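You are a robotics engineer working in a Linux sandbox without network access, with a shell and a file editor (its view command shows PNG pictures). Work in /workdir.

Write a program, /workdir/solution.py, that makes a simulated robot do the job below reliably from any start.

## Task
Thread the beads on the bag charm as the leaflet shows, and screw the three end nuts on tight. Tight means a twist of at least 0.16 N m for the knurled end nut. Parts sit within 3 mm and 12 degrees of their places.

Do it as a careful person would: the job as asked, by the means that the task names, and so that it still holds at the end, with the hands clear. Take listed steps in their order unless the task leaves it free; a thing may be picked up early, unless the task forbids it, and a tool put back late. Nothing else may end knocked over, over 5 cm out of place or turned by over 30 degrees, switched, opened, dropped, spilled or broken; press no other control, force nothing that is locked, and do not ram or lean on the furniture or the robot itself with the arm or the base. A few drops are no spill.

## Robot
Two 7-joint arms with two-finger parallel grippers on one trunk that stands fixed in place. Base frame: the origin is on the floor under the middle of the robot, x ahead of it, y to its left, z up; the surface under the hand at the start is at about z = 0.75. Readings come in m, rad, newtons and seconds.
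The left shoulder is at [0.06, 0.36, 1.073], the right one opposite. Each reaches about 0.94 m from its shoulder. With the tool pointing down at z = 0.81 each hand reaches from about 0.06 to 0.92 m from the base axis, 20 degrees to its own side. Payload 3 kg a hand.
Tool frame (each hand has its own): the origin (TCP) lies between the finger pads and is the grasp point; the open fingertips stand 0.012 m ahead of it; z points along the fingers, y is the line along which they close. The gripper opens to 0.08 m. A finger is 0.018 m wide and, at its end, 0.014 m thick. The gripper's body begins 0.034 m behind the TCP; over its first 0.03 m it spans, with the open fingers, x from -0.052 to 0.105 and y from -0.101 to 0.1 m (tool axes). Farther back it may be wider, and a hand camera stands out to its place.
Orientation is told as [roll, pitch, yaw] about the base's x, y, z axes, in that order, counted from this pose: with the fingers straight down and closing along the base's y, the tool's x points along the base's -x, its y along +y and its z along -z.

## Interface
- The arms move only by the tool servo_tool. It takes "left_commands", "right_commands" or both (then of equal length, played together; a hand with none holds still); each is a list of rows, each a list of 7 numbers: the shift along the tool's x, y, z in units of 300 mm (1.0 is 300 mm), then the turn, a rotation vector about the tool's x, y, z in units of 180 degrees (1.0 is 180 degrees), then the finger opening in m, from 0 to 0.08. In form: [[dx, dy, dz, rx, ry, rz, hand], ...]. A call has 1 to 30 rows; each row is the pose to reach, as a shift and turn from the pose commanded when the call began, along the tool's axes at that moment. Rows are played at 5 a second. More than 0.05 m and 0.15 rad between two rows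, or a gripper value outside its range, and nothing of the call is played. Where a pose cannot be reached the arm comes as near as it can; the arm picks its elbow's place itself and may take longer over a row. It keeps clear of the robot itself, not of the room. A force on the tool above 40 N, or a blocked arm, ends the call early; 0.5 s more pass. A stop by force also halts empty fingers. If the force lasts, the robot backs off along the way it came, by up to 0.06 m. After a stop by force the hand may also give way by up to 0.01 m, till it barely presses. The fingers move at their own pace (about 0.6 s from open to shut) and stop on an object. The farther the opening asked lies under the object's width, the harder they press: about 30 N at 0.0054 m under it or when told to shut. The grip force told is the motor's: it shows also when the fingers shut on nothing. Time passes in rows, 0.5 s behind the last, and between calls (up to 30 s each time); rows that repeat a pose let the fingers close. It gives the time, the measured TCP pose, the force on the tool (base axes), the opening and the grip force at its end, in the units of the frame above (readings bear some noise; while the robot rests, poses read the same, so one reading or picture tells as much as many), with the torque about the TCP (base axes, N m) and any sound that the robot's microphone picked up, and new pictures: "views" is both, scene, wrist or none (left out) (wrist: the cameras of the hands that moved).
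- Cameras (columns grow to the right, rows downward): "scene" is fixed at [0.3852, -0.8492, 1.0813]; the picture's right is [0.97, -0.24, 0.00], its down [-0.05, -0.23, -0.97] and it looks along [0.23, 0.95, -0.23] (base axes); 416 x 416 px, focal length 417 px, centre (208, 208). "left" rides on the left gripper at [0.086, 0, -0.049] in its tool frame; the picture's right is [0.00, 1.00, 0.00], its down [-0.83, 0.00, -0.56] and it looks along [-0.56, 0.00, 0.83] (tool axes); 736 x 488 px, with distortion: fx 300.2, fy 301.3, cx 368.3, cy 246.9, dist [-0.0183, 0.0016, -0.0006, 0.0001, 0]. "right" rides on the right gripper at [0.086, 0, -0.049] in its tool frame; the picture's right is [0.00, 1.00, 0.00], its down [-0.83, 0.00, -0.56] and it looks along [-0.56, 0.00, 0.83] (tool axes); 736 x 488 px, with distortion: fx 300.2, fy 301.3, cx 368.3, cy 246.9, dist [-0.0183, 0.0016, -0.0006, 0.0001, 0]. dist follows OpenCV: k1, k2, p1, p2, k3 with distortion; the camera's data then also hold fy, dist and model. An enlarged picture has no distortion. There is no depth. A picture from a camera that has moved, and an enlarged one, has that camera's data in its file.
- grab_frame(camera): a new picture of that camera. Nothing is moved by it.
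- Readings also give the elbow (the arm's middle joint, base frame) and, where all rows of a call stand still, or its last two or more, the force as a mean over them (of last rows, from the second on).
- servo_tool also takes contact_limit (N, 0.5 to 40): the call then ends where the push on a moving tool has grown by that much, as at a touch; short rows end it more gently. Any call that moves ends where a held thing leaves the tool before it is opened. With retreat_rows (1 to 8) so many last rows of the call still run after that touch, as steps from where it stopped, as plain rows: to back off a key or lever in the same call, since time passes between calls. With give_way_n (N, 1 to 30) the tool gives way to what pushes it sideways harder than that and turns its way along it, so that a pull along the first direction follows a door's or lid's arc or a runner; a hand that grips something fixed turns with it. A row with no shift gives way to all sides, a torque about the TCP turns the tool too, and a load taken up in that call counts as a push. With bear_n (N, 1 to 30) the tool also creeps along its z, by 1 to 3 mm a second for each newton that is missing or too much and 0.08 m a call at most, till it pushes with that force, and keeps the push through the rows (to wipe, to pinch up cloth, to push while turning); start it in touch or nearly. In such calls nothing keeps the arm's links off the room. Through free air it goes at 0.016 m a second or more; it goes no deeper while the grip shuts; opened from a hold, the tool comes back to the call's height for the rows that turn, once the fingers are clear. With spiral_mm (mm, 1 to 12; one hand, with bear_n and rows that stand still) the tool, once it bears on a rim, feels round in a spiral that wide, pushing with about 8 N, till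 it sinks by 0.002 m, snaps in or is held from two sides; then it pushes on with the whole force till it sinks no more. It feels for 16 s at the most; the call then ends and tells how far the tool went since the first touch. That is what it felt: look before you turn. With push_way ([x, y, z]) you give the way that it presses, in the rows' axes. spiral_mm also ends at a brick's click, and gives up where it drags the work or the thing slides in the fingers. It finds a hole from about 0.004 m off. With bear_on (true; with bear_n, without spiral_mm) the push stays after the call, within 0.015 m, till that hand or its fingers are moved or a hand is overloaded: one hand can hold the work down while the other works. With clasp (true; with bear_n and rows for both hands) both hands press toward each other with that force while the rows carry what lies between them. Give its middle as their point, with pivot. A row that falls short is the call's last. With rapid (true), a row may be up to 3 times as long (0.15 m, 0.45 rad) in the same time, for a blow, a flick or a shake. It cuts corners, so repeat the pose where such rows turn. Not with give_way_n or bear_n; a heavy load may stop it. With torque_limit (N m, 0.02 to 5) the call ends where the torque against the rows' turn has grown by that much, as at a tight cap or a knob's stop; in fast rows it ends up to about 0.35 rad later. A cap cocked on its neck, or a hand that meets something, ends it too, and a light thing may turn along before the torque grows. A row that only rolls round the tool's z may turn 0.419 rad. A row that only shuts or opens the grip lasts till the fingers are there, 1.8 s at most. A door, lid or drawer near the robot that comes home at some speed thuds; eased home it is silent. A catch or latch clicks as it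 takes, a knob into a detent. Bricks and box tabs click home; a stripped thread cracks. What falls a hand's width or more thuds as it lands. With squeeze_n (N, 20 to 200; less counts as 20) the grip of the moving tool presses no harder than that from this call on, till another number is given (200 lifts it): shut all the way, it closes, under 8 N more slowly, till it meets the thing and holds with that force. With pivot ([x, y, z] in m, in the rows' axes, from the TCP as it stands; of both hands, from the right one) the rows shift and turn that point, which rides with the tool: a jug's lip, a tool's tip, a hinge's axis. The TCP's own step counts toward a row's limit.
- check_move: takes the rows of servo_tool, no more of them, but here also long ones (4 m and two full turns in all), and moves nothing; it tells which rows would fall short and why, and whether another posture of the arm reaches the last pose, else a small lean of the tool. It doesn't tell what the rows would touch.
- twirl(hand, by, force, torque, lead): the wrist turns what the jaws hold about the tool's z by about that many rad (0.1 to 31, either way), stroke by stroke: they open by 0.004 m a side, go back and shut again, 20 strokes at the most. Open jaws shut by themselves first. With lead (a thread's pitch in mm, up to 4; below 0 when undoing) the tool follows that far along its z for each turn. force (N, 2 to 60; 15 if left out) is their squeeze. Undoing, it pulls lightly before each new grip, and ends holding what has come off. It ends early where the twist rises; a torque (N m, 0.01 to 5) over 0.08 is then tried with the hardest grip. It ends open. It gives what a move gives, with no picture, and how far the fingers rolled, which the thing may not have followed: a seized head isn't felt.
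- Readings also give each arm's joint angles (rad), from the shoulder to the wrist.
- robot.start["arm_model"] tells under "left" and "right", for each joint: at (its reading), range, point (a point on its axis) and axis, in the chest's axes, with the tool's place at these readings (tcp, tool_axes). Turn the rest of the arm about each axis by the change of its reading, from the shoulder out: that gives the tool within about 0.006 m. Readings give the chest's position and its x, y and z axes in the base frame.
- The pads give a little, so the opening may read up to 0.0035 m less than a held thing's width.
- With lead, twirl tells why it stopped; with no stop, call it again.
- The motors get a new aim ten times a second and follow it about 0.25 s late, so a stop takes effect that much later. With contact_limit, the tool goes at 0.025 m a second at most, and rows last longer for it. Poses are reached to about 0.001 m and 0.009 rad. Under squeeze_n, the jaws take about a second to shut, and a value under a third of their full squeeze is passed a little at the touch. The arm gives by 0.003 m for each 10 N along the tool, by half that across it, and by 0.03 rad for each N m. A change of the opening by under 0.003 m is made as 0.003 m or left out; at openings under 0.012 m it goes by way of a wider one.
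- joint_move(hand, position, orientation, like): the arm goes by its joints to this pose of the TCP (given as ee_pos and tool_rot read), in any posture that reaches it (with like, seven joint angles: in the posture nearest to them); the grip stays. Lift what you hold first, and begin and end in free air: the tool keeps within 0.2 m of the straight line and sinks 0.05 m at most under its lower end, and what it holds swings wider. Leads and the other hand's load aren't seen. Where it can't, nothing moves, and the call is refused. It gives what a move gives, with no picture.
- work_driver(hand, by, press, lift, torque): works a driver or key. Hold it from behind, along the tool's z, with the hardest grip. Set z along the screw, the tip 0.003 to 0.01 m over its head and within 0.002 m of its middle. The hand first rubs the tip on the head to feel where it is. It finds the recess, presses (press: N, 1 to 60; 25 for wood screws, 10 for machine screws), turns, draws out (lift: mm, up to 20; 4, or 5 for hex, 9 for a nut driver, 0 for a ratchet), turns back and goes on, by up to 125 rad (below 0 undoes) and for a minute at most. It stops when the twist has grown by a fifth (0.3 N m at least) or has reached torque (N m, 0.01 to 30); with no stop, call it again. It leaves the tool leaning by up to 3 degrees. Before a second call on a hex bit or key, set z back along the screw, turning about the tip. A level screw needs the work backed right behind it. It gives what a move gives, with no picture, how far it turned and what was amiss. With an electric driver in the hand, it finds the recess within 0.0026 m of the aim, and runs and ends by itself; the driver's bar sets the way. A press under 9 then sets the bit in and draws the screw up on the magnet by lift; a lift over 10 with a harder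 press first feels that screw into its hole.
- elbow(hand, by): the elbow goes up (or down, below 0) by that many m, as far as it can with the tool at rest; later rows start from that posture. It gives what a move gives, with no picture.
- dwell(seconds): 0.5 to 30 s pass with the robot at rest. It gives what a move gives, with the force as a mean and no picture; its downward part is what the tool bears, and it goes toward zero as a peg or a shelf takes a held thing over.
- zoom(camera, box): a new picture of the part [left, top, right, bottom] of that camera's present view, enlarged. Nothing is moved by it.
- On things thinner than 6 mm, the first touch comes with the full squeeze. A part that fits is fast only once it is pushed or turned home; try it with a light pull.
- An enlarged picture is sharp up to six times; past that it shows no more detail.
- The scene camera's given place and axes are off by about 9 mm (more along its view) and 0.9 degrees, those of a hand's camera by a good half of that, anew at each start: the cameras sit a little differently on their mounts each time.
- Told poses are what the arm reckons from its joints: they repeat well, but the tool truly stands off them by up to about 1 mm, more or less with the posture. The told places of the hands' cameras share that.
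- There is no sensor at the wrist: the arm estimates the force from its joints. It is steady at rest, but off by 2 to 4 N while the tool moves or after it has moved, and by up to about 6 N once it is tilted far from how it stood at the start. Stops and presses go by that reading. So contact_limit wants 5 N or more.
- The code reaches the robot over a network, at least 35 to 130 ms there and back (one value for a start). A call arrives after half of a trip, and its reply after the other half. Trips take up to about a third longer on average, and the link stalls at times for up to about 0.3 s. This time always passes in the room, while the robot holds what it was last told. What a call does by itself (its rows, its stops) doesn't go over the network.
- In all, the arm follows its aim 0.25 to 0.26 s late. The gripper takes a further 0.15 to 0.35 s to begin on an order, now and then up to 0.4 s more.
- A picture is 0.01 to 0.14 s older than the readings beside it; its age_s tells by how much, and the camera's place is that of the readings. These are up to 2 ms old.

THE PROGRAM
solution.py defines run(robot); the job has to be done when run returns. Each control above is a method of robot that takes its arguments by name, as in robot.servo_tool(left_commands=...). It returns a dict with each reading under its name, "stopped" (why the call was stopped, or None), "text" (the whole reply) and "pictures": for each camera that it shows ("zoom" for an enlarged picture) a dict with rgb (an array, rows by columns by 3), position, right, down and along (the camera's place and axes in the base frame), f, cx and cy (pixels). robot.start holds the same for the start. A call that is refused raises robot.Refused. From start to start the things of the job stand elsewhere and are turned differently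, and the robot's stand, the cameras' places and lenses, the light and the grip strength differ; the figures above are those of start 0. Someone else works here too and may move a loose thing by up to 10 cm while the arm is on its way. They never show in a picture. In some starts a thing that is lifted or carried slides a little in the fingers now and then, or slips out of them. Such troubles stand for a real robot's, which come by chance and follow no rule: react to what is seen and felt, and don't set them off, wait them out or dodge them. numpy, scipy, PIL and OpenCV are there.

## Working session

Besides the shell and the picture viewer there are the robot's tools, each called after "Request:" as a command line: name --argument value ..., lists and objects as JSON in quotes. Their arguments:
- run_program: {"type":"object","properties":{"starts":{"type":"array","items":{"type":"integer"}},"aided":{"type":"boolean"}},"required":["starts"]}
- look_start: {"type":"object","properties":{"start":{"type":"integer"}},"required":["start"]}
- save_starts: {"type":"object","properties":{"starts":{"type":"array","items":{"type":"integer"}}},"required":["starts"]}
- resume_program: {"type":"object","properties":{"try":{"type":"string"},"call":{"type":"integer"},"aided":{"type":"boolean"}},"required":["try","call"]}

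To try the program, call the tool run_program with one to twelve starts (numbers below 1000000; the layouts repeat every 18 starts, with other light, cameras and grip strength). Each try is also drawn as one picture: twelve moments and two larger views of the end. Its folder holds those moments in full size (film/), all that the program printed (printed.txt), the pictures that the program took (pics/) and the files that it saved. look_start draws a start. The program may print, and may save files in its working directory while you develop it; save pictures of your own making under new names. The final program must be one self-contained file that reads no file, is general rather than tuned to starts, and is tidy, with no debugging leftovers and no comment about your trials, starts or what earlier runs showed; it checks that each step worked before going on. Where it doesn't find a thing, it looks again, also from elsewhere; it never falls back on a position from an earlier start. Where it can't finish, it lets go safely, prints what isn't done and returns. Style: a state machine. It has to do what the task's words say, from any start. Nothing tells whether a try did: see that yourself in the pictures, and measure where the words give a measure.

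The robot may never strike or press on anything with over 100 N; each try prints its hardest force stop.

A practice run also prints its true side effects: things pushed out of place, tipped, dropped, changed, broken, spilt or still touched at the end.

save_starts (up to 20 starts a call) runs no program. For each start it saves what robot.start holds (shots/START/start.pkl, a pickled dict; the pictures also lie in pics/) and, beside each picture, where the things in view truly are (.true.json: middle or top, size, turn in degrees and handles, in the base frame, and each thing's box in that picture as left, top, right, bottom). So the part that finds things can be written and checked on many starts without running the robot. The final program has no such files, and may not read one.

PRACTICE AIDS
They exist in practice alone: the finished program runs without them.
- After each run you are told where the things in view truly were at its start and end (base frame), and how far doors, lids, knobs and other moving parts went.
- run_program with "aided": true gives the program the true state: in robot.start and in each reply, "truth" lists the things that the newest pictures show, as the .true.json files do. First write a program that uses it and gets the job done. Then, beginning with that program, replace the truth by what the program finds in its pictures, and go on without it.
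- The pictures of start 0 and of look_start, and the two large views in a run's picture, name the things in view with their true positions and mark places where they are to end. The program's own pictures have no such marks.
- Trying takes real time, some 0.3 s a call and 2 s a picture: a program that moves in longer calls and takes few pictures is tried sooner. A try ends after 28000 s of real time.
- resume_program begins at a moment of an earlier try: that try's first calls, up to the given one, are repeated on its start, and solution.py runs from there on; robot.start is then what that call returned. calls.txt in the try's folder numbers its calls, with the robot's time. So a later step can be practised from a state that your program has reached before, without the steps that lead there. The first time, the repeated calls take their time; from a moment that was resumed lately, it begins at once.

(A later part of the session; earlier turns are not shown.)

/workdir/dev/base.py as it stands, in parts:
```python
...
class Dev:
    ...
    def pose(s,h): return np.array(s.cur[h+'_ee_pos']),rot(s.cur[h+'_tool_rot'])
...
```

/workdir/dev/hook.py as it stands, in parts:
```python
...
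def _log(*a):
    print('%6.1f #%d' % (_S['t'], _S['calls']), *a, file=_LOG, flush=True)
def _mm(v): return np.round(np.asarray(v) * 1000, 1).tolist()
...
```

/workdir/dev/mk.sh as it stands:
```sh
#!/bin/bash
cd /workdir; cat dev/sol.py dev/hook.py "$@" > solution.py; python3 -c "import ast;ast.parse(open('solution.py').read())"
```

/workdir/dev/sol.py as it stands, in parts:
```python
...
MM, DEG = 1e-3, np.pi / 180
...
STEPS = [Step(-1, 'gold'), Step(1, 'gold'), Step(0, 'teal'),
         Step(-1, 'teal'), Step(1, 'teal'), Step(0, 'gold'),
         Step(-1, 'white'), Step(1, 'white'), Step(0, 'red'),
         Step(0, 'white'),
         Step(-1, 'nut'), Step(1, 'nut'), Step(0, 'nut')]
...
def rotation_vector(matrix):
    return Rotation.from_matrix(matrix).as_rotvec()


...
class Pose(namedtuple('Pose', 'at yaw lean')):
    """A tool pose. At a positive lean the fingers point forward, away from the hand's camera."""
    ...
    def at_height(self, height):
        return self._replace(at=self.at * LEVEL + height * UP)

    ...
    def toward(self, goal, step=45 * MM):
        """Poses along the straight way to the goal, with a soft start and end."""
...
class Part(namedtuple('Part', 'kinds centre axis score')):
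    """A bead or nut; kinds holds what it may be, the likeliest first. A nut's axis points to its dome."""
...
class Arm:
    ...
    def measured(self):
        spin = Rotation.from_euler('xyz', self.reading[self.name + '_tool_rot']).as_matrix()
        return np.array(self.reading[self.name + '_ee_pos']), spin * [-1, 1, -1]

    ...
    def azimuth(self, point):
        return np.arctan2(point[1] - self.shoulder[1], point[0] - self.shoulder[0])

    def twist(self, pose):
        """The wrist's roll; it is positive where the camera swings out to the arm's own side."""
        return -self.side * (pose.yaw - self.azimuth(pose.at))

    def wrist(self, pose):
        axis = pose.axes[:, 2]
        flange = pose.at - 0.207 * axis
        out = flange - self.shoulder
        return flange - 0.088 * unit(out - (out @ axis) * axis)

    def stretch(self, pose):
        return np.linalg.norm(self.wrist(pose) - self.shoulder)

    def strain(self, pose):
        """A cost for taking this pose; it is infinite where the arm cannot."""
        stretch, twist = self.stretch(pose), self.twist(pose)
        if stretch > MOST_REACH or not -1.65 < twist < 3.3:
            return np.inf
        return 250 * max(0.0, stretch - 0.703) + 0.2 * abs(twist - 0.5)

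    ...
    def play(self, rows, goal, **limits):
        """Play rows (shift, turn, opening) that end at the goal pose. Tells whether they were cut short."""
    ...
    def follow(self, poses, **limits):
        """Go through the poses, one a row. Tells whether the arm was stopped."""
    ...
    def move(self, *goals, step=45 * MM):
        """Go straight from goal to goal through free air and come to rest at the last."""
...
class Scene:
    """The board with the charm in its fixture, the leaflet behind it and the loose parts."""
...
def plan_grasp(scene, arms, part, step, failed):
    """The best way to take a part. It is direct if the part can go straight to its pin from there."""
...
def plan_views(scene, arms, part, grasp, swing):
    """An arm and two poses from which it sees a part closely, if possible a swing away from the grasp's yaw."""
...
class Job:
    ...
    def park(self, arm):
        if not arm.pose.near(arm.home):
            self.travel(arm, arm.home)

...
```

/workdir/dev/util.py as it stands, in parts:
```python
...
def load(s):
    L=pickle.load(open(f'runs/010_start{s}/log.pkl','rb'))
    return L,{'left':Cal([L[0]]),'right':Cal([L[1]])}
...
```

```bash
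cd /workdir; awk '{n=substr($2,2)+0; if (n>=235 && n<=380) print}' runs/035_start200/log.txt | grep -v -E "elbow|INSPECT|CHOOSE" | cut -c1-200; cat dev/t_map.py
```

```text
 374.9 #247    found 10 w/n(94,236)0.94 w/n(-45,270)0.92 n/w(-122,-192)0.91 n/w(-84,160)0.88 n/w(-62,-88)0.84 r(83,-150)0.80 g(-18,-22)0.77 w/n(-43,288)0.76 t(-20,11)0.76 n/w(-94,-28)0.73
 386.5 #252    part teal [633.2, 108.8, 772.6] axis [0.78, 0.62, 0.0] score 0.92 moved [1.8, -3.5, 3.6] bottom 763.7 TRUE teal tilt 90 err [0.2, 0.8, -0.4]
 386.5 #252 PICK   
 386.5 #252    no grasp
 386.5 #252 SEARCH   
 406.4 #264    found 10 w/n(94,236)0.94 w/n(-46,272)0.89 n/w(-83,162)0.87 n/w(-62,-90)0.86 w/n(-121,-196)0.85 n/w(-94,-29)0.81 r(83,-152)0.80 g(-18,-22)0.76 t(-19,10)0.74 n/w(-110,240)0.44
 419.1 #269    part teal [632.9, 106.1, 773.1] axis [0.79, 0.62, 0.0] score 0.94 moved [1.5, -4.2, 4.1] bottom 764.2 TRUE teal tilt 90 err [-0.1, -1.9, 0.1]
 419.1 #269 PICK   
 419.1 #269    no grasp
 419.1 #269 SEARCH   
 440.0 #282    found 9 w/n(-120,-192)0.93 w/n(94,236)0.90 w/n(-45,270)0.90 n/w(-84,160)0.78 r(86,-150)0.76 t(-18,12)0.71 n/w(-60,-88)0.67 n/w(-91,-27)0.64 g(-18,-22)0.62
 451.5 #287    part teal [633.4, 108.8, 774.4] axis [0.79, 0.61, 0.0] score 0.94 moved [0.0, -3.4, 5.4] bottom 765.6 TRUE teal tilt 90 err [0.4, 0.8, 1.4]
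 451.5 #287 PICK   
 451.5 #287    no grasp
 451.5 #287 SEARCH   
 470.9 #299    found 10 w/n(94,236)0.94 w/n(-45,270)0.93 n/w(-84,160)0.90 n/w(-122,-192)0.89 w/n(-62,-88)0.82 r(83,-150)0.82 t(-20,11)0.75 g(-18,-22)0.73 w/n(-43,288)0.73 n/w(-93,-26)0.71
 484.8 #305    part teal [633.4, 108.8, 772.8] axis [0.78, 0.62, 0.0] score 0.91 moved [2.0, -3.5, 3.8] bottom 763.9 TRUE teal tilt 90 err [0.4, 0.8, -0.2]
 484.8 #305 PICK   
 484.8 #305    no grasp
 484.8 #305 SEARCH   
 484.8 #305    found 10 w/n(94,236)0.94 w/n(-45,270)0.93 n/w(-84,160)0.90 n/w(-122,-192)0.89 w/n(-62,-88)0.82 r(83,-150)0.82 g(-18,-22)0.73 w/n(-43,288)0.73 n/w(-93,-26)0.71 t(-18,8)0.91
 484.8 #305    LOST (1, 'teal') [('teal', [8.6, 0.7, 816.0], 0), ('teal', [8.6, -34.3, 827.0], 0), ('teal', [-18.4, 7.7, 773.0], 90)]
 495.0 #307 SEARCH   
 507.3 #319    found 12 w/n(94,236)0.93 w/n(-45,270)0.92 n/w(-122,-192)0.89 n/w(-84,160)0.88 r(83,-150)0.82 n/w(-62,-88)0.81 g(-18,-22)0.77 t(-19,10)0.74 w/n(-43,288)0.73 n/w(-94,-32)0.71 n/w(-110,230
 518.1 #324    part gold [636.9, 75.7, 771.0] axis [0.0, 0.0, 1.0] score 1.21 moved [3.5, -2.5, 2.0] bottom 765.5 TRUE gold tilt 0 err [1.9, -1.3, 1.0]
 518.1 #324 PICK   
 518.1 #324    no grasp
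 518.1 #324 SEARCH   
 536.7 #337    found 10 w/n(94,236)0.93 n/w(-83,162)0.87 w/n(-46,272)0.87 n/w(-120,-192)0.85 n/w(-62,-90)0.84 r(83,-152)0.82 n/w(-94,-29)0.80 g(-18,-22)0.77 t(-19,10)0.72 n/w(-110,240)0.42
 550.7 #343    part gold [636.8, 75.6, 771.1] axis [0.0, 0.0, 1.0] score 1.21 moved [3.4, -2.7, 2.1] bottom 765.6 TRUE gold tilt 0 err [1.8, -1.4, 1.1]
 550.7 #343 PICK   
 550.7 #343    no grasp
 550.7 #343 SEARCH   
 566.2 #355    found 9 w/n(-120,-192)0.92 w/n(92,236)0.91 w/n(-45,270)0.90 n/w(-84,160)0.81 r(86,-150)0.75 t(-18,12)0.71 g(-19,-24)0.65 n/w(-62,-88)0.63 n/w(-91,-26)0.60
 579.5 #361    part gold [636.7, 75.5, 771.5] axis [0.0, 0.0, 1.0] score 1.19 moved [5.4, -0.8, 2.5] bottom 766.0 TRUE gold tilt 0 err [1.7, -1.5, 1.5]
 579.5 #361 PICK   
 579.5 #361    no grasp
 579.5 #361 SEARCH   
 595.7 #373    found 10 w/n(94,236)0.94 w/n(-45,270)0.93 n/w(-122,-192)0.89 n/w(-84,160)0.89 n/w(-62,-88)0.84 r(83,-150)0.82 w/n(-43,288)0.76 t(-20,11)0.74 g(-18,-22)0.74 n/w(-94,-28)0.73
 609.4 #379    part gold [636.7, 75.7, 771.5] axis [0.0, 0.0, 1.0] score 1.20 moved [3.3, -2.6, 2.5] bottom 766.0 TRUE gold tilt 0 err [1.7, -1.3, 1.5]
 609.4 #379 PICK   
 609.4 #379    no grasp
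 609.4 #379 SEARCH   
 609.4 #379    found 10 w/n(94,236)0.94 w/n(-45,270)0.93 n/w(-122,-192)0.89 n/w(-84,160)0.89 n/w(-62,-88)0.84 r(83,-150)0.82 w/n(-43,288)0.76 t(-20,11)0.74 n/w(-94,-28)0.73 g(-14,-24)1.20
 609.4 #379    LOST (0, 'gold') [('gold', [8.6, 35.7, 815.0], 0), ('gold', [8.6, -35.3, 815.0], 0), ('gold', [-16.4, -23.3, 770.0], 0)]
"""python3 t_map.py MODULE kind pose: where round the fixture a part can be seen and taken"""
import sys,pickle,importlib,types,numpy as np
from multiprocessing import Pool
S=importlib.import_module(sys.argv[1]); MM=1e-3
snap=pickle.load(open('/workdir/runs/033_start113/snap.pkl','rb'))[12][2]
arms=[]
for e in snap['arms']:
    a=object.__new__(S.Arm); a.name,a.side,a.shoulder=e['name'],e['side'],e['shoulder']; a.pose=S.Pose(np.array([0.4,0.36*a.side,1.04]),0.,0.)
    a.mount=types.SimpleNamespace(eye=e['mount'][2]); arms.append(a)
sc=S.Scene(*snap['scene'][:2])
def test(a):
    x,y,kind,ax=a; sh=S.SHAPES[kind]; ax=np.array(ax,float)
    c=sc.to_base([x*MM,y*MM,0]); top=S.PLATE_TOP if -20<=x<=40 and abs(y)<=75 else S.BOARD_TOP
    r=sh.radius/MM-0.5
    if np.hypot(max(abs(x-10)-13,0),max(abs(abs(y)-44)-13,0))<r or np.hypot(max(abs(x-10)-9,0),max(abs(y)-10,0))<r: return '#'
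    if top==S.BOARD_TOP and np.hypot(max(abs(x-10)-30,0),max(abs(y)-75,0))<r-1.5: return '/'
    p=S.Part((kind,),c+(top+sh.extent(ax,-S.UP))*S.UP,ax,1.0); sc.parts=[p]
    g=S.plan_grasp(sc,arms,p,S.Step(0,kind),[])
    v=S.plan_views(sc,arms,p,g,0)
    return ('.' if not g.pose is None and not p.into(g.pose.at,g.pose.axes).askew else 'a') if g and v else 'v' if g else 'g' if v else 'X'
if __name__=='__main__':
    kind=sys.argv[2]; ax=eval(sys.argv[3])
    if len(sys.argv)>4: print(test((*eval(sys.argv[4]),kind,ax))); sys.exit()
    xs=range(-32,53,6); ys=range(-96,1,8)
    with Pool(2) as P: R=P.map(test,[(x,y,kind,ax) for x in xs for y in ys])
    for i,x in enumerate(xs): print('%4d'%x,' '.join(R[i*len(ys):(i+1)*len(ys)]))
```

```bash
cd /workdir; for s in 202 203 205; do echo == $s; grep -E "no grasp|LOST|   part .*err|SETBACK" runs/035_start$s/log.txt | grep -B1 -E "no grasp|LOST" | cut -c1-190 | head -24; done
```

```text
== 202
 344.6 #233    part gold [687.7, 39.0, 770.5] axis [0.0, 0.0, 1.0] score 1.18 moved [3.3, -1.8, 1.5] bottom 765.0 TRUE gold tilt 0 err [0.7, -0.0, 0.5]
 344.6 #233    no grasp
 354.8 #237    part gold [687.7, 39.4, 770.5] axis [0.0, 0.0, 1.0] score 1.18 moved [0.0, 0.4, -0.1] bottom 765.0 TRUE gold tilt 0 err [0.7, 0.4, 0.5]
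 354.8 #237    no grasp
 387.1 #257    part gold [687.5, 39.2, 770.8] axis [0.0, 0.0, 1.0] score 1.18 moved [3.1, -1.5, 1.8] bottom 765.3 TRUE gold tilt 0 err [0.5, 0.2, 0.8]
 387.1 #257    no grasp
 414.4 #274    part gold [686.1, 40.1, 767.8] axis [0.0, 0.0, 1.0] score 1.20 moved [3.6, 1.4, -1.2] bottom 762.3 TRUE gold tilt 0 err [-0.9, 1.1, -2.2]
 414.4 #274    no grasp
 441.9 #293    part gold [685.7, 40.2, 770.7] axis [0.0, 0.0, 1.0] score 1.25 moved [3.3, 1.5, 1.7] bottom 765.2 TRUE gold tilt 0 err [-1.3, 1.2, 0.7]
 441.9 #293    no grasp
 441.9 #293    LOST (0, 'gold') [('gold', [10.5, 34.3, 815.0], 0), ('gold', [-11.4, -11.7, 770.0], 0), ('gold', [10.6, -34.7, 815.0], 0)]
--
 592.4 #390    part red [692.4, 65.9, 771.2] axis [0.0, 0.0, 1.0] score 1.28 moved [3.5, -2.4, 2.2] bottom 763.7 TRUE red tilt 0 err [0.4, -0.1, -0.8]
 592.4 #390    no grasp
 629.7 #409    part red [692.3, 66.0, 772.0] axis [0.0, 0.0, 1.0] score 1.30 moved [1.4, -2.3, 3.0] bottom 764.5 TRUE red tilt 0 err [0.3, 0.0, 0.0]
 629.7 #409    no grasp
 660.9 #428    part red [692.3, 65.9, 771.5] axis [0.0, 0.0, 1.0] score 1.28 moved [3.4, -2.3, 2.5] bottom 764.0 TRUE red tilt 0 err [0.3, -0.1, -0.5]
 660.9 #428    no grasp
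 692.6 #447    part red [692.2, 65.9, 772.7] axis [0.0, 0.0, 1.0] score 1.29 moved [3.3, -2.3, 3.7] bottom 765.2 TRUE red tilt 0 err [0.2, -0.1, 0.7]
 692.6 #447    no grasp
 692.6 #447    LOST (0, 'red') [('red', [-6.9, 15.7, 772.0], 0)]
--
1084.5 #664    part white [730.1, -16.3, 757.1] axis [0.0, 0.0, 1.0] score 0.41 moved [-3.4, 5.4, -11.9] bottom 750.1 TRUE white tilt 97 err [15.1, 16.7, -51.9]
1084.5 #664    LOST (-1, 'nut') [('nut', [-51.3, 64.9, 769.0], 0), ('nut', [-58.5, -31.1, 769.0], 0), ('nut', [-67.3, 124.9, 769.0], 0)]
== 203
 510.7 #329    part teal [735.9, 64.4, 771.2] axis [0.0, 0.0, 1.0] score 1.27 moved [3.2, 2.7, 2.2] bottom 765.2 TRUE teal tilt 0 err [1.9, 0.4, 0.2]
 510.7 #329    no grasp
 522.1 #333    part teal [735.9, 64.5, 770.8] axis [0.0, 0.0, 1.0] score 1.28 moved [-0.1, 0.1, -0.4] bottom 764.8 TRUE teal tilt 0 err [1.9, 0.5, -0.2]
 522.1 #333    no grasp
--
 579.9 #370    part teal [735.9, 64.4, 771.2] axis [0.0, 0.0, 1.0] score 1.28 moved [1.1, -1.3, 2.2] bottom 765.2 TRUE teal tilt 0 err [1.9, 0.4, 0.2]
 579.9 #370    no grasp
 591.3 #374    part teal [736.0, 64.5, 771.4] axis [0.0, 0.0, 1.0] score 1.27 moved [0.1, 0.1, 0.2] bottom 765.4 TRUE teal tilt 0 err [2.0, 0.5, 0.4]
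 591.3 #374    no grasp
 621.7 #392    part teal [735.9, 64.5, 771.7] axis [0.0, 0.0, 1.0] score 1.27 moved [3.1, 0.8, 2.7] bottom 765.7 TRUE teal tilt 0 err [1.9, 0.5, 0.7]
 621.7 #392    no grasp
 621.7 #392    LOST (1, 'teal') [('teal', [8.2, -0.7, 816.0], 0), ('teal', [10.3, -35.7, 827.0], 0), ('teal', [-16.8, 12.3, 771.0], 0)]
--
 652.0 #406    SETBACK practice drop
 691.6 #451    LOST (0, 'gold') [('gold', [113.2, 28.3, 769.0], 90), ('gold', [9.2, 35.3, 815.0], 0), ('gold', [10.3, -35.7, 815.0], 180)]
--
1530.3 #976    SETBACK the tip of the left pin is not seen
1540.0 #981    LOST (1, 'nut') [('nut', [25.2, 149.0, 769.0], 0), ('nut', [-84.2, -1.7, 769.0], 0), ('nut', [-121.1, 44.3, 771.0], 102)]
--
1854.0 #1151    SETBACK the tip of the middle pin is not seen
1863.8 #1156    LOST (0, 'nut') [('nut', [25.0, 149.6, 769.0], 0), ('nut', [-84.1, -2.3, 769.0], 0), ('nut', [-119.1, 44.7, 771.0], 102)]
== 205
 407.4 #257    part teal [775.1, 373.8, 768.5] axis [0.0, 0.0, 1.0] score 1.25 moved [-0.5, 0.0, 0.5] bottom 762.5 TRUE teal tilt 0 err [0.1, -0.2, 0.5]
 470.6 #316    LOST (0, 'gold') [('gold', [10.8, 35.7, 815.0], 0), ('gold', [-1.1, 21.6, 770.0], 0), ('gold', [11.3, -34.3, 815.0], 0)]
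--
 707.7 #467    part red [738.2, 130.2, 774.8] axis [0.0, 0.0, 1.0] score 1.26 moved [3.1, -2.8, 5.8] bottom 767.3 TRUE red tilt 0 err [1.2, 0.2, 2.8]
 707.7 #467    no grasp
 717.9 #471    part red [738.5, 130.2, 774.2] axis [0.0, 0.0, 1.0] score 1.27 moved [0.3, -0.0, -0.5] bottom 766.7 TRUE red tilt 0 err [1.5, 0.2, 2.2]
 717.9 #471    no grasp
 750.3 #490    part red [738.4, 130.3, 773.9] axis [0.0, 0.0, 1.0] score 1.26 moved [1.2, -2.7, 4.9] bottom 766.4 TRUE red tilt 0 err [1.4, 0.3, 1.9]
 750.3 #490    no grasp
 781.3 #509    part red [738.3, 130.2, 773.8] axis [0.0, 0.0, 1.0] score 1.24 moved [-0.9, 1.2, 4.8] bottom 766.3 TRUE red tilt 0 err [1.3, 0.2, 1.8]
 781.3 #509    no grasp
 812.9 #528    part red [738.4, 130.2, 774.1] axis [0.0, 0.0, 1.0] score 1.27 moved [3.2, -2.8, 5.1] bottom 766.6 TRUE red tilt 0 err [1.4, 0.2, 2.1]
 812.9 #528    no grasp
 812.9 #528    LOST (0, 'red') [('red', [-12.1, -19.0, 772.0], 0)]
```

```bash
cd /workdir; for f in $(grep -l -E "left the tool|has slipped" runs/0[0-3]*/log.txt | grep -v 035_); do echo "== $f"; grep -n -E -B4 "held thing left|has slipped" $f | grep -v -E "elbow" | cut -c1-170 | head -9; done 2>/dev/null | head -120
```

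```text
== runs/016_start10/log.txt
42- 126.0 #82 PICK   
43- 126.0 #82    grasp left [747.2, 225.6, 775.1] yaw 60 lean 0 direct in tool [0.0, 0.0, 7.8] room 18.7 stretch 0.619
44- 132.6 #85    lower left 0.0 miss [0.1, 0.0, 0.1] F [-0.1, -0.5, 0.9] gap 0.0214
45- 136.2 #87 ALIGN  left 
46: 138.4 #88    reply servo_tool [0.7439, 0.2067, 0.8672] [-1.2, 0.2, 2.1] gap 0.0 stopped in row 8 (left hand): the held thing left the tool; the commanded pose is now 
47: 138.4 #88    SETBACK the left arm was stopped: stopped in row 8 (left hand): the held thing left the tool; the commanded pose is now the measured one
--
274- 945.5 #498    SETBACK the left arm was stopped: stopped in row 8 (left hand): the force on the tool passed its limit at 55 N (the readings are from after the stop); 
275- 945.5 #498 RECOVER   
== runs/016_start14/log.txt
210- 526.4 #348    grasp right [670.6, -78.5, 780.7] yaw 59 lean 25 staged in tool [5.2, -0.0, 8.8] room 18.8 stretch 0.535
211- 533.9 #351    lower left 0.0 miss [-0.0, 0.1, -0.0] F [-0.5, -0.4, -0.6] gap 0.0218
212- 536.6 #353 SET_DOWN   
213- 536.6 #353    set down [656.8, -165.9, 776.6] yaw 60 lean -45
214: 539.0 #354    reply servo_tool [0.6603, -0.1468, 0.7988] [0.1, -0.7, -0.4] gap 0.0 stopped in row 9 (right hand): the held thing left the tool; the commanded pose is
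215: 539.0 #354    SETBACK the right arm was stopped: stopped in row 9 (right hand): the held thing left the tool; the commanded pose is now the measured one
== runs/016_start4/log.txt
292- 724.7 #459    SETBACK the tip of the right pin is not seen
293- 724.7 #459 GIVE_UP   
294- 724.7 #459 SET_DOWN   
295- 724.7 #459    set down [622.9, 175.8, 776.8] yaw 120 lean 0
296: 727.7 #460    reply servo_tool [0.6232, 0.1762, 0.884] [-0.3, 1.4, -0.6] gap 0.0008 heard: thud / stopped in row 11 (right hand): the held thing left the tool; the c
297: 727.7 #460    SETBACK the right arm was stopped: stopped in row 11 (right hand): the held thing left the tool; the commanded pose is now the measured one
== runs/016_start9/log.txt
230- 853.9 #432    SETBACK the left arm falls short of its aim
231- 853.9 #432 RECOVER   
232- 856.9 #434 SET_DOWN   
233- 856.9 #434    set down [673.2, 25.4, 777.0] yaw -120 lean 0
234: 859.5 #435    reply servo_tool [0.6719, 0.0249, 0.798] [-0.1, 0.1, 0.0] gap 0.0 stopped in row 10 (left hand): the held thing left the tool; the commanded pose is no
235: 859.5 #435    SETBACK the left arm was stopped: stopped in row 10 (left hand): the held thing left the tool; the commanded pose is now the measured one
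== runs/020_start24/log.txt
85- 184.2 #131    grasp left [740.5, 192.2, 775.9] yaw -45 lean 0 direct in tool [0.0, 0.0, 7.8] room 24.1 stretch 0.620
86- 188.6 #133    lower left -0.4 miss [-0.3, 0.2, 0.4] F [0.0, 0.5, 3.3] gap 0.0215
87- 190.1 #134    lower left -0.1 miss [-0.3, 0.4, 0.1] F [0.3, 0.1, 2.0] gap 0.0215
88- 193.0 #136 ALIGN  left 
89: 194.7 #137    reply servo_tool [0.7354, 0.1816, 0.8628] [0.7, -0.6, 1.6] gap 0.0 stopped in row 5 (left hand): the held thing left the tool; the commanded pose is now
90: 194.7 #137    SETBACK the left arm was stopped: stopped in row 5 (left hand): the held thing left the tool; the commanded pose is now the measured one
== runs/020_start30/log.txt
182- 516.8 #298    grasp left [583.9, 47.4, 776.7] yaw 0 lean 0 direct in tool [0.0, 0.0, 8.0] room 8.1 stretch 0.530
183- 523.2 #300    lower left 0.1 miss [-0.1, -0.3, -0.1] F [0.2, 0.5, 2.4] gap 0.0218
184- 524.8 #301    lower left 0.1 miss [-0.1, -0.2, -0.1] F [-1.0, 1.5, 2.0] gap 0.0218
185- 527.8 #303 ALIGN  left 
186: 529.5 #304    reply servo_tool [0.5881, 0.0444, 0.8641] [-2.6, 1.1, -0.5] gap 0.0 stopped in row 6 (left hand): the held thing left the tool; the commanded pose is n
187: 529.5 #304    SETBACK the left arm was stopped: stopped in row 6 (left hand): the held thing left the tool; the commanded pose is now the measured one
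```

```bash
cd /workdir/dev; python3 t_map.py sol gold "(0,0,1)"; python3 t_map.py sol red "(0,0,1)"; ls ../runs/035_start205 ../runs/035_start205/film
```

```text
 -32 . . . . . . . . . . . . .
 -26 . . . . . . . . . . . . .
 -20 . . / . . . . . . . . . .
 -14 . . / . . . g g g g g g .
  -8 . . / . v # # # # X g g X
  -2 . . / . X # # # # X # # #
   4 . . / . X # # # # X # # #
  10 . . / g X # # # # X # # #
  16 . . / . X # # # # X # # #
  22 . . / . X # # # # X # # #
  28 . . / . X # # # # X X X X
  34 . . / . g g g g X X g g g
  40 . . / . g g g g X X X X X
  46 . . . g g g X g X X X X X
  52 . . . X X X X X X X X X X
 -32 . . . . . . . . . . . . .
 -26 . . . / / / / / / / / / /
 -20 . . / . . . . . . . . . .
 -14 . . / . . . . . . . g g .
  -8 . . / . # # # # # # g g X
  -2 . . / . # # # # # # # # #
   4 . . / . # # # # # # # # #
  10 . . / . # # # # # # # # #
  16 . . / . # # # # # # # # #
  22 . . / . # # # # # # # # #
  28 . . / . # # # # # # X X X
  34 . . / . g g g g X X g g g
  40 . . / . g g g g X X X X X
  46 . . . / / / / / / / / / /
  52 . . . v X X X X X X X X X
../runs/035_start205:
calls.txt
film
film.png
log.txt
pics
printed.txt
rec.pkl
snap.pkl
solution.py

../runs/035_start205/film:
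00_0s.png
01_37s.png
02_77s.png
03_119s.png
04_168s.png
05_236s.png
06_368s.png
07_511s.png
08_666s.png
09_780s.png
10_915s.png
11_1040s.png
```

```bash
cd /workdir; cat > dev/t_short.py <<'EOF'
import sys,pickle,types,numpy as np
sys.path.insert(0,'/workdir/dev')
import sol as S
snaps=pickle.load(open('/workdir/runs/035_start200/snap.pkl','rb'))
for call in (518,568,616,782):
    snap=[d for c,n,d in snaps if c==call and n=='inspect'][0]
    arms=[]
    for e in snap['arms']:
        a=object.__new__(S.Arm); a.name,a.side,a.shoulder=e['name'],e['side'],e['shoulder']; a.pose=S.Pose(*e['pose'])
        a.mount=types.SimpleNamespace(eye=e['mount'][2]); arms.append(a)
    sc=S.Scene(*snap['scene'][:2]); sc.parts=[S.Part(*p) for p in snap['scene'][2]]
    p=[q for q in sc.parts if np.allclose(q.centre,snap['part'][1])][0]
    step=S.STEPS[-snap['todo']]
    g=S.plan_grasp(sc,arms,p,step,[]); v=S.plan_views(sc,arms,p,g,0)
    print(call,step,p.centre,g.arm.name,g.pose,v[0].name,v[1],[v[0].wrist(q) for q in v[1]],[a.shoulder for a in arms])
EOF
python3 dev/t_short.py; cat dev/x_check.py | head -30; grep -h "   board" runs/0[23]*/log.txt | awk '{print $4,$5,$6}' | tr -d '[],' | sort -n | awk '{print}' | sed -n '1,3p;$p'; grep -h "   board" runs/0[23]*/log.txt | awk '{print $5}' | tr -d '[],' | sort -n | sed -n '1,3p;$p'
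```

```text
518 Step(pin=0, kind='white') [0.44100292 0.2046713  0.757     ] right Pose(at=array([0.44100292, 0.2046713 , 0.765     ]), yaw=np.float64(1.5698469327568758), lean=np.float64(0.0)) right [Pose(at=array([0.46102949, 0.2326523 , 0.825     ]), yaw=np.float64(1.5698469327568758), lean=np.float64(0.0)), Pose(at=array([0.42102951, 0.23269028, 0.825     ]), yaw=np.float64(1.5698469327568758), lean=np.float64(0.0))] [array([0.41171171, 0.15977051, 1.032     ]), array([0.37525069, 0.15753511, 1.032     ])] [array([0.059856, 0.360224, 1.0731  ]), array([ 0.060144, -0.359776,  1.0731  ])]
568 Step(pin=0, kind='white') [0.43954007 0.20487666 0.757     ] right Pose(at=array([0.43954007, 0.20487666, 0.765     ]), yaw=np.float64(1.5698469327568758), lean=np.float64(0.0)) right [Pose(at=array([0.45956665, 0.23285766, 0.825     ]), yaw=np.float64(1.5698469327568758), lean=np.float64(0.0)), Pose(at=array([0.41956667, 0.23289563, 0.825     ]), yaw=np.float64(1.5698469327568758), lean=np.float64(0.0))] [array([0.41038423, 0.15988444, 1.032     ]), array([0.37393497, 0.15765104, 1.032     ])] [array([0.059856, 0.360224, 1.0731  ]), array([ 0.060144, -0.359776,  1.0731  ])]
616 Step(pin=0, kind='white') [0.43953817 0.20287666 0.757     ] right Pose(at=array([0.43953817, 0.20287666, 0.765     ]), yaw=np.float64(1.5698469327568758), lean=np.float64(0.0)) right [Pose(at=array([0.45956475, 0.23085766, 0.825     ]), yaw=np.float64(1.5698469327568758), lean=np.float64(0.0)), Pose(at=array([0.41956477, 0.23089563, 0.825     ]), yaw=np.float64(1.5698469327568758), lean=np.float64(0.0))] [array([0.41026815, 0.15796153, 1.032     ]), array([0.37382044, 0.15571946, 1.032     ])] [array([0.059856, 0.360224, 1.0731  ]), array([ 0.060144, -0.359776,  1.0731  ])]
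782 Step(pin=1, kind='nut') [0.44077881 0.19817368 0.757     ] right Pose(at=array([0.44077881, 0.19817368, 0.765     ]), yaw=np.float64(1.5698469327568758), lean=np.float64(0.0)) right [Pose(at=array([0.46080538, 0.22615468, 0.825     ]), yaw=np.float64(1.5698469327568758), lean=np.float64(0.0)), Pose(at=array([0.4208054 , 0.22619265, 0.825     ]), yaw=np.float64(1.5698469327568758), lean=np.float64(0.0))] [array([0.41113334, 0.15351386, 1.032     ]), array([0.37467877, 0.15125045, 1.032     ])] [array([0.059856, 0.360224, 1.0731  ]), array([ 0.060144, -0.359776,  1.0731  ])]
def run(robot):
    import sys
    sys.stdout=open('log.txt','w')
    d=Dev(robot); h='right'; out=[]
    d.go('left',[0.36,0.30,0.95],ori(0,-30),g=0.06,hold=1); d.snap('left','cal',box=[168,240,568,488])
    d.go(h,[0.36,-0.30,0.95],ori(0,-30),g=0.06,hold=1); d.snap(h,'cal',box=[168,240,568,488])
    d.go(h,g=0.025); d.snap(h,'cal',box=[168,240,568,488]); d.snap(h,'wide',box=[0,0,736,488])
    d.go('left',[0.36,0.38,1.02],ori(0,0)); d.go(h,[0.6,-0.2,0.92],ori(0,0))
    rng=np.random.default_rng(0)
    for i in range(400):
        p=np.array([rng.uniform(0.48,0.92),rng.uniform(-0.38,0.15),0.77]); az=np.degrees(np.arctan2(p[1]+0.36,p[0]-0.06))
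        yaw=az+rng.uniform(-120,200); lean=rng.choice([-45,-30,-15,0,15,30,35])
        p0,Ra=d.cmd[h]; rows=[]
        for u in np.linspace(0.2,1,5):
            q=p0+u*(p*[1,1,0]+[0,0,0.92]-p0); rows.append((q,ori(u*yaw,u*lean)))
        rows.append((p,ori(yaw,lean)))
        rows=[[float(v) for v in list(Ra.T@(q-p0)/0.3)+list(Rot.from_matrix(Ra.T@R).as_rotvec()/np.pi)+[0.025]] for q,R in rows]
        try: r=robot.check_move(right_commands=rows)
        except robot.Refused as e: r={'text':'REFUSED '+str(e)}
        out.append((p,yaw,lean,{k:v for k,v in r.items() if k!='pictures'}))
    pickle.dump(out,open('chk.pkl','wb')); d.save(); sys.stdout.flush()
639.3 -49.8 4.0
640.3 51.6 1.0
644.3 -0.1 1.4
749.2 49.9 2.4
-49.8
-49.8
-49.7
151.0
```

```bash
cd /workdir; cat > dev/x_cross.py <<'EOF'

# practice only: which poses across the body fall short, with the other hand parked
def _prepare(job):
    def experiment():
        left, right = job.arms
        job.park(left); job.park(right)
        right.gap = 0.03
        right.move(Pose(np.array([0.55, -0.05, 0.92]), 0.5, 0.0))
        rng = np.random.default_rng(1); out = []
        while len(out) < 450:
            p = np.array([rng.uniform(0.34, 0.62), rng.uniform(-0.05, 0.36), rng.choice([0.77, 0.83, 0.88])])
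            goal = Pose(p, right.azimuth(p) + rng.uniform(-1.6, 3.2), rng.choice([-45, -30, -15, 0, 0, 0, 15, 30]) * DEG)
            if right.strain(goal) == np.inf: continue
            at, axes = right.aim
            high = goal.at_height(0.88)
            poses = [Pose(*(a + u * (b - a) for a, b in zip(right.pose, high))) for u in np.linspace(0.2, 1, 5)] + [goal]
            rows = [[float(v) for v in (*((q.at - at) @ axes / 0.3), *(rotation_vector(axes.T @ q.axes) / np.pi), 0.03)] for q in poses]
            try: text = job.robot._r.check_move(right_commands=rows)['text']
            except job.robot.Refused as e: text = 'REFUSED ' + str(e)
            out.append((tuple(goal), text))
        _pickle.dump(out, open('chk.pkl', 'wb'))
        goal = Pose(np.array([0.421, 0.2327, 0.825]), 1.57, 0.0)
        right.move(goal._replace(at=np.array([0.5, 0.2327, 0.825])))
        right.follow(right.pose.toward(goal) + [goal]); _log(right.reading['text']); _log(_mm(right.measured()[0]))
        right.play([(np.zeros(3), np.zeros(3), 0.03)] * 2, goal); _log(_mm(right.measured()[0]))
        right.play([(np.array([0, 0.03, 0]), np.zeros(3), 0.03)] * 3, goal); _log(_mm(right.measured()[0]))
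    job.calibrate = experiment
EOF
dev/mk.sh dev/x_cross.py
```

```text
(no output)
```

Request:
run_program --starts '[200]'

```text
start 200: the program ran to its end; ended at 65 s after 457 calls; force stops 0; side effects: none; picture: runs/036_start200/film.png
truly, at the start (base frame, m): barrel bead middle [0.713, 0.312, 0.767], turned 108.0 degrees; barrel bead middle [0.794, -0.129, 0.756], turned 90.0 degrees; barrel bead middle [0.608, 0.371, 0.769], turned -173.0 degrees; barrel bead middle [0.542, -0.151, 0.768], turned -167.0 degrees; barrel bead middle [0.795, 0.272, 0.755], turned 142.0 degrees; barrel bead middle [0.737, -0.052, 0.769], turned -147.0 degrees; barrel bead middle [0.748, 0.337, 0.769], turned 9.0 degrees; barrel bead middle [0.642, -0.135, 0.767], turned -78.0 degrees; barrel bead middle [0.661, 0.228, 0.768], turned 107.0 degrees; barrel bead middle [0.533, -0.092, 0.769], turned -170.0 degrees; knurled end nut middle [0.57, 0.261, 0.769], turned 61.0 degrees; knurled end nut middle [0.561, 0.071, 0.769], turned 6.0 degrees; knurled end nut middle [0.592, 0.01, 0.769], turned 167.0 degrees; charm bar middle [0.66, 0.1, 0.817], turned -90.0 degrees; charm work board middle [0.65, 0.1, 0.779], turned -90.0 degrees; pink t-shirt middle [0.625, -0.438, 0.776], its own corners (two of the hem, then the upper outer ends) [[0.57, -0.461, 0.756], [0.596, -0.414, 0.752], [0.634, -0.471, 0.751], [0.624, -0.292, 0.757]], the middle of its top edge [0.665, -0.4, 0.752], 20% lying open
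truly, at the end (base frame, m): barrel bead middle [0.713, 0.312, 0.767], turned 108.0 degrees; barrel bead middle [0.794, -0.129, 0.756], turned 90.0 degrees; barrel bead middle [0.608, 0.371, 0.769], turned -173.0 degrees; barrel bead middle [0.542, -0.151, 0.768], turned -167.0 degrees; barrel bead middle [0.795, 0.272, 0.755], turned 142.0 degrees; barrel bead middle [0.737, -0.052, 0.769], turned -147.0 degrees; barrel bead middle [0.748, 0.337, 0.769], turned 9.0 degrees; barrel bead middle [0.642, -0.135, 0.767], turned -78.0 degrees; barrel bead middle [0.661, 0.228, 0.768], turned 107.0 degrees; barrel bead middle [0.533, -0.092, 0.769], turned -170.0 degrees; knurled end nut middle [0.57, 0.261, 0.769], turned 61.0 degrees; knurled end nut middle [0.561, 0.071, 0.769], turned 6.0 degrees; knurled end nut middle [0.592, 0.01, 0.769], turned 167.0 degrees; charm bar middle [0.66, 0.1, 0.817], turned -90.0 degrees; charm work board middle [0.65, 0.1, 0.779], turned -90.0 degrees
```

```bash
cd /workdir; cat runs/036_start200/log.txt | cut -c1-400; cat > dev/t_cross.py <<'EOF'
import sys,pickle,collections,re,numpy as np
sys.path.insert(0,'/workdir/dev')
import sol as S
out=pickle.load(open('/workdir/runs/036_start200/chk.pkl','rb'))
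c=collections.Counter(re.sub(r'[-\d.]+','#',t)[:230] for g,t in out)
for k,v in c.most_common(12): print(v,k)
EOF
python3 dev/t_cross.py
```

```text
  63.2 #5 time_s: 63.2
left_ee_pos: [0.4003, 0.36, 1.0398]
left_tool_rot: [0.0, 0.0, 0.002]
left_wrist_force: [-0.8, 1.0, -1.2]
left_ft_torque: [-0.29, -0.14, -0.1]
left_finger_gap: 0.0801
left_grip_force: 0.0
left_joint angles: [-0.023, -0.625, 0.023, 2.747, 0.016, 1.021, -0.012]
left_elbow: [-0.0581, 0.3549, 1.3772]
right_ee_pos: [0.4456, 0.2324, 0.8251]
right_tool_rot: [0.0, -0.003, 1.569]
right_wrist_force: [-1.2, 0.1, 1.1]
right_ft_torque: [0.06, -0.03, -0.18]
right_finger_gap: 0.0304
right_grip_force: 0.0
right_joint angles: [0.723, 0.827, 0.332, 1.529, -0.325, 0.84, -0.398]
right_elbow: [0.2561, -0.1511, 1.229]
right hand out of reach, approached as far as the arm can: row 3 (row 3: the arm would meet the other arm; short by 0.012 m and 0.0 rad)
right joints allow a turn about the tool's z of: [0.698, -3.491]
chest position: [0.0, 0.0003, 1.0731]
chest axes: [[1.0, 0.0, 0.0], [0.0, 1.0, -0.0001], [0.0, 0.0001, 1.0]]
  63.2 #5 [445.6, 232.4, 825.1]
  64.2 #6 [446.0, 232.3, 825.1]
  65.1 #7 [446.0, 232.3, 825.1]
  65.1 #7 END real 138
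  65.1 #7 ELBOW left y max 0.355  z min 1.377  right y min -0.387 z min 1.201
339 every row is in reach
28 right hand would fall short: row #, #, # (row #: the arm would meet the other arm; short by # m and # rad; no clear posture reaches the last pose from here; it does with the tool turned by [#, #, #] rad about the base axes)
26 right hand would fall short: row #, # (row #: the arm would meet the other arm; short by # m and # rad; no clear posture reaches the last pose from here; it does with the tool turned by [#, #, #] rad about the base axes)
20 right hand would fall short: row #, # (row #: the arm would meet the other arm; short by # m and # rad; another posture of the arm reaches the last pose)
16 right hand would fall short: row #, # (row #: joint # at its end (# is at the shoulder); short by # m and # rad; another posture of the arm reaches the last pose)
7 right hand would fall short: row # (row #: the arm would meet the other arm; short by # m and # rad; another posture of the arm reaches the last pose)
6 right hand would fall short: row #, #, # (row #: the arm would meet the other arm; short by # m and # rad; another posture of the arm reaches the last pose)
6 right hand would fall short: row #, # (row #: joint #, # at its end (# is at the shoulder); short by # m and # rad; another posture of the arm reaches the last pose)
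2 right hand would fall short: row #, #, #, # (row #: the arm would meet the other arm; short by # m and # rad; another posture of the arm reaches the last pose)
```

```bash
cd /workdir; cat > dev/t_cross.py <<'EOF'
import sys,pickle,collections,re,numpy as np
sys.path.insert(0,'/workdir/dev')
import sol as S
out=pickle.load(open('/workdir/runs/036_start200/chk.pkl','rb'))
a=object.__new__(S.Arm); a.side=-1; a.shoulder=np.array([0.06,-0.36,1.073])
rows=[]
for g,t in out:
    p=S.Pose(*g); w=a.wrist(p); fl=p.at-0.207*p.axes[:,2]
    k='ok' if 'every' in t else 'arm' if 'other arm' in t else 'joint'
    if k=='joint': print(np.round(p.at,2),'twist %.2f lean %.0f'%(a.twist(p),p.lean/S.DEG),'stretch %.2f'%a.stretch(p),t[28:100])
    rows.append((k,p,w,fl))
best=[]
for cx in np.arange(0.2,0.46,0.02):
  for cy in (0.36,0.4,0.45,0.5,0.6):
    for name,f in (('wrist',lambda p,w,fl:[w]),('flange',lambda p,w,fl:[fl]),('w+tcp',lambda p,w,fl:[w,p.at]),('fl+tcp',lambda p,w,fl:[fl,p.at]),('w+fl',lambda p,w,fl:[w,fl])):
        d=np.array([min(np.hypot(q[0]-cx,q[1]-cy) for q in f(p,w,fl)) for k,p,w,fl in rows]); k=np.array([r[0] for r in rows])
        th=d[k=='arm'].max(); best.append(((d[k=='ok']<th).sum(),name,round(cx,2),cy,round(th,3)))
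for b in sorted(best)[:10]: print(b)
print([b for b in sorted(best) if b[2]==0.4 and b[3]==0.36])
EOF
python3 dev/t_cross.py
```

```text
[0.55 0.06 0.83] twist 3.11 lean 0 stretch 0.56  row 5, 6 (row 5: joint 7 at its end (1 is at the shoulder); short by 0.
[0.49 0.08 0.77] twist 2.92 lean 0 stretch 0.53  row 5, 6 (row 5: joint 2, 7 at its end (1 is at the shoulder); short by
[0.51 0.05 0.83] twist 2.95 lean 0 stretch 0.53  row 5, 6 (row 5: joint 7 at its end (1 is at the shoulder); short by 0.
[0.54 0.11 0.88] twist 3.02 lean -15 stretch 0.54  row 5, 6 (row 5: joint 7 at its end (1 is at the shoulder); short by 0.
[ 0.41 -0.04  0.88] twist 2.96 lean 15 stretch 0.44  row 5, 6 (row 5: joint 2, 7 at its end (1 is at the shoulder); short by
[0.46 0.06 0.77] twist 2.94 lean 0 stretch 0.50  row 5, 6 (row 5: joint 7 at its end (1 is at the shoulder); short by 0.
[0.46 0.06 0.88] twist 3.17 lean -15 stretch 0.44  row 5, 6 (row 5: joint 7 at its end (1 is at the shoulder); short by 0.
[0.36 0.01 0.83] twist 2.78 lean 30 stretch 0.50  row 5, 6 (row 5: joint 2, 7 at its end (1 is at the shoulder); short by
[0.57 0.14 0.88] twist 3.04 lean -15 stretch 0.57  row 5, 6 (row 5: joint 7 at its end (1 is at the shoulder); short by 0.
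[0.34 0.14 0.88] twist 2.66 lean 0 stretch 0.49  row 5, 6 (row 5: joint 7 at its end (1 is at the shoulder); short by 0.
[ 0.48 -0.02  0.77] twist 2.97 lean 30 stretch 0.57  row 5, 6 (row 5: joint 2, 7 at its end (1 is at the shoulder); short by
[0.41 0.09 0.83] twist 3.19 lean 0 stretch 0.48  row 5, 6 (row 5: joint 7 at its end (1 is at the shoulder); short by 0.
[0.34 0.21 0.88] twist 2.99 lean -30 stretch 0.46  row 5, 6 (row 5: joint 7 at its end (1 is at the shoulder); short by 0.
[0.44 0.   0.83] twist 3.14 lean 0 stretch 0.44  row 5, 6 (row 5: joint 7 at its end (1 is at the shoulder); short by 0.
[0.54 0.15 0.83] twist 2.92 lean 0 stretch 0.61  row 5, 6 (row 5: joint 7 at its end (1 is at the shoulder); short by 0.
[0.46 0.1  0.83] twist 2.97 lean 15 stretch 0.58  row 5, 6 (row 5: joint 2, 7 at its end (1 is at the shoulder); short by
[0.4  0.06 0.77] twist 2.87 lean 30 stretch 0.57  row 5, 6 (row 5: joint 2, 7 at its end (1 is at the shoulder); short by
[0.44 0.1  0.88] twist 3.01 lean 0 stretch 0.51  row 5, 6 (row 5: joint 7 at its end (1 is at the shoulder); short by 0.
[0.57 0.11 0.88] twist 2.91 lean -15 stretch 0.56  row 5, 6 (row 5: joint 7 at its end (1 is at the shoulder); short by 0.
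[0.53 0.13 0.88] twist 2.97 lean 0 stretch 0.59  row 5, 6 (row 5: joint 7 at its end (1 is at the shoulder); short by 0.
[0.35 0.15 0.83] twist 2.97 lean 0 stretch 0.50  row 5, 6 (row 5: joint 7 at its end (1 is at the shoulder); short by 0.
[0.47 0.03 0.83] twist 2.90 lean 0 stretch 0.48  row 5, 6 (row 5: joint 7 at its end (1 is at the shoulder); short by 0.
(np.int64(86), 'fl+tcp', np.float64(0.44), 0.5, np.float64(0.337))
(np.int64(86), 'fl+tcp', np.float64(0.44), 0.6, np.float64(0.434))
(np.int64(86), 'wrist', np.float64(0.32), 0.36, np.float64(0.303))
(np.int64(88), 'fl+tcp', np.float64(0.42), 0.6, np.float64(0.439))
(np.int64(88), 'wrist', np.float64(0.3), 0.36, np.float64(0.31))
(np.int64(88), 'wrist', np.float64(0.3), 0.4, np.float64(0.347))
(np.int64(89), 'fl+tcp', np.float64(0.44), 0.45, np.float64(0.29))
(np.int64(89), 'w+tcp', np.float64(0.38), 0.45, np.float64(0.317))
(np.int64(89), 'wrist', np.float64(0.2), 0.5, np.float64(0.479))
(np.int64(89), 'wrist', np.float64(0.24), 0.45, np.float64(0.416))
[(np.int64(91), 'wrist', np.float64(0.4), 0.36, np.float64(0.289)), (np.int64(93), 'flange', np.float64(0.4), 0.36, np.float64(0.244)), (np.int64(93), 'w+fl', np.float64(0.4), 0.36, np.float64(0.244)), (np.int64(93), 'w+tcp', np.float64(0.4), 0.36, np.float64(0.231)), (np.int64(105), 'fl+tcp', np.float64(0.4), 0.36, np.float64(0.23))]
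```

```bash
cd /workdir; grep -H -E "left the tool|slipped|slid" runs/0[0-3]*/printed.txt | grep -v 035_ | cut -c1-170; ls runs | sed 's/_start.*//' | uniq -c | tail -22
```

```text
runs/016_start10/printed.txt:Setback: the left arm was stopped: stopped in row 8 (left hand): the held thing left the tool; the commanded pose is now the measured one
runs/016_start10/printed.txt:Setback: the left arm was stopped: stopped in row 5 (left hand): the held thing left the tool; the commanded pose is now the measured one
runs/016_start10/printed.txt:Setback: the nut part has slipped out
runs/016_start10/printed.txt:Setback: the left arm was stopped: stopped in row 13 (left hand): the held thing left the tool; the commanded pose is now the measured one
runs/016_start14/printed.txt:Setback: the right arm was stopped: stopped in row 9 (right hand): the held thing left the tool; the commanded pose is now the measured one
runs/016_start4/printed.txt:Setback: the right arm was stopped: stopped in row 11 (right hand): the held thing left the tool; the commanded pose is now the measured one
runs/016_start9/printed.txt:Setback: the left arm was stopped: stopped in row 10 (left hand): the held thing left the tool; the commanded pose is now the measured one
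runs/020_start24/printed.txt:Setback: the left arm was stopped: stopped in row 5 (left hand): the held thing left the tool; the commanded pose is now the measured one
runs/020_start30/printed.txt:Setback: the left arm was stopped: stopped in row 6 (left hand): the held thing left the tool; the commanded pose is now the measured one
runs/022_start53/printed.txt:Setback: the teal part has slid in the fingers
runs/026_start10807/printed.txt:Setback: the nut part has slid in the fingers
runs/026_start10807/printed.txt:Setback: the nut part has slid in the fingers
runs/026_start10807/printed.txt:Setback: the nut part has slid in the fingers
runs/026_start10807/printed.txt:Setback: the nut part has slid in the fingers
runs/026_start10807/printed.txt:Setback: the nut part has slid in the fingers
runs/026_start10807/printed.txt:Setback: the nut part has slid in the fingers
runs/026_start113/printed.txt:Setback: the right arm was stopped: stopped in row 13 (right hand): the held thing left the tool; the commanded pose is now the measured one
runs/026_start9006/printed.txt:Setback: the white part has slid in the fingers
runs/033_start10807/printed.txt:Setback: the nut part has slid in the fingers
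runs/033_start10807/printed.txt:Setback: the nut part has slid in the fingers
runs/033_start10807/printed.txt:Setback: the nut part has slid in the fingers
runs/033_start10807/printed.txt:Setback: the nut part has slid in the fingers
runs/033_start10807/printed.txt:Setback: the nut part has slid in the fingers
runs/033_start10807/printed.txt:Setback: the nut part has slid in the fingers
runs/033_start10807/printed.txt:Setback: the nut part has slid in the fingers
      2 015
     12 016
      1 017
      1 018
      1 019
     12 020
      1 021
     12 022
      1 023
      1 024
     12 025
     12 026
      1 027
      1 028
      1 029
      3 030
      1 031
      1 032
      7 033
      1 034
      6 035
      1 036
```

```bash
cd /workdir; for f in runs/02[0-4]*/log.txt runs/033*/log.txt; do awk '/ SEAT /{s=1;next} /^ *[0-9.]+ #[0-9]+ [A-Z]/{s=0} s&&/lower left/{print $5}' $f; done | sort -n | awk '{a[int($1*2)/2]++} END{for(k in a) print k,a[k]}' | sort -n | tr '\n' ';'; echo; for f in runs/02[0-4]*/log.txt runs/033*/log.txt; do awk '/ THREAD /{s=1;next} /^ *[0-9.]+ #[0-9]+ [A-Z]/{s=0} s&&/lower left/{print $5}' $f; done | sort -n | awk '{a[int($1)]++} END{for(k in a) print k,a[k]}' | sort -n | tr '\n' ';'; echo; grep -h "SETBACK" runs/02[0-4]*/log.txt runs/033*/log.txt | sed 's/.*SETBACK//' | cut -c1-90 | sort | uniq -c; cat runs/02[56]*/printed.txt | cut -c1-100 | sort | uniq -c
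```

```text
2 1;2.5 1;3 7;3.5 16;4 18;4.5 16;5 6;6 1;6.5 3;7.5 5;8 1;
0 279;
     40  practice drop
      3  the fingers came down on something
      4  the fingers did not close on the gold part
      1  the fingers did not close on the teal part
      1  the fingers did not close on the white part
      2  the gold part is not on the left pin
      1  the left arm was stopped: stopped in row 5 (left hand): the held thing left the tool; the
      1  the left arm was stopped: stopped in row 6 (left hand): the held thing left the tool; the
      2  the nut part does not go onto the pin
      7  the nut part has slid in the fingers
      2  the nut part is not on the right pin
      1  the teal part has slid in the fingers
      2  the teal part is not on the middle pin
      1  the teal part is not on the right pin
      1  the white part is not on the middle pin
     22 All beads are threaded and the end nuts are tight.
      1 No gold part that can be taken was found.
      1 Not done: gold on the middle pin, white on the right pin, white on the left pin, red on the middle p
      1 Not done: nut on the middle pin
      4 Setback: the fingers came down on something
      2 Setback: the fingers did not close on the gold part
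      1 Setback: the fingers did not close on the red part
      6 Setback: the nut part has slid in the fingers
      1 Setback: the right arm was stopped: stopped in row 13 (right hand): the held thing left the tool; th
      1 Setback: the white part has slid in the fingers
      1 The nut on the middle pin does not come tight.
```

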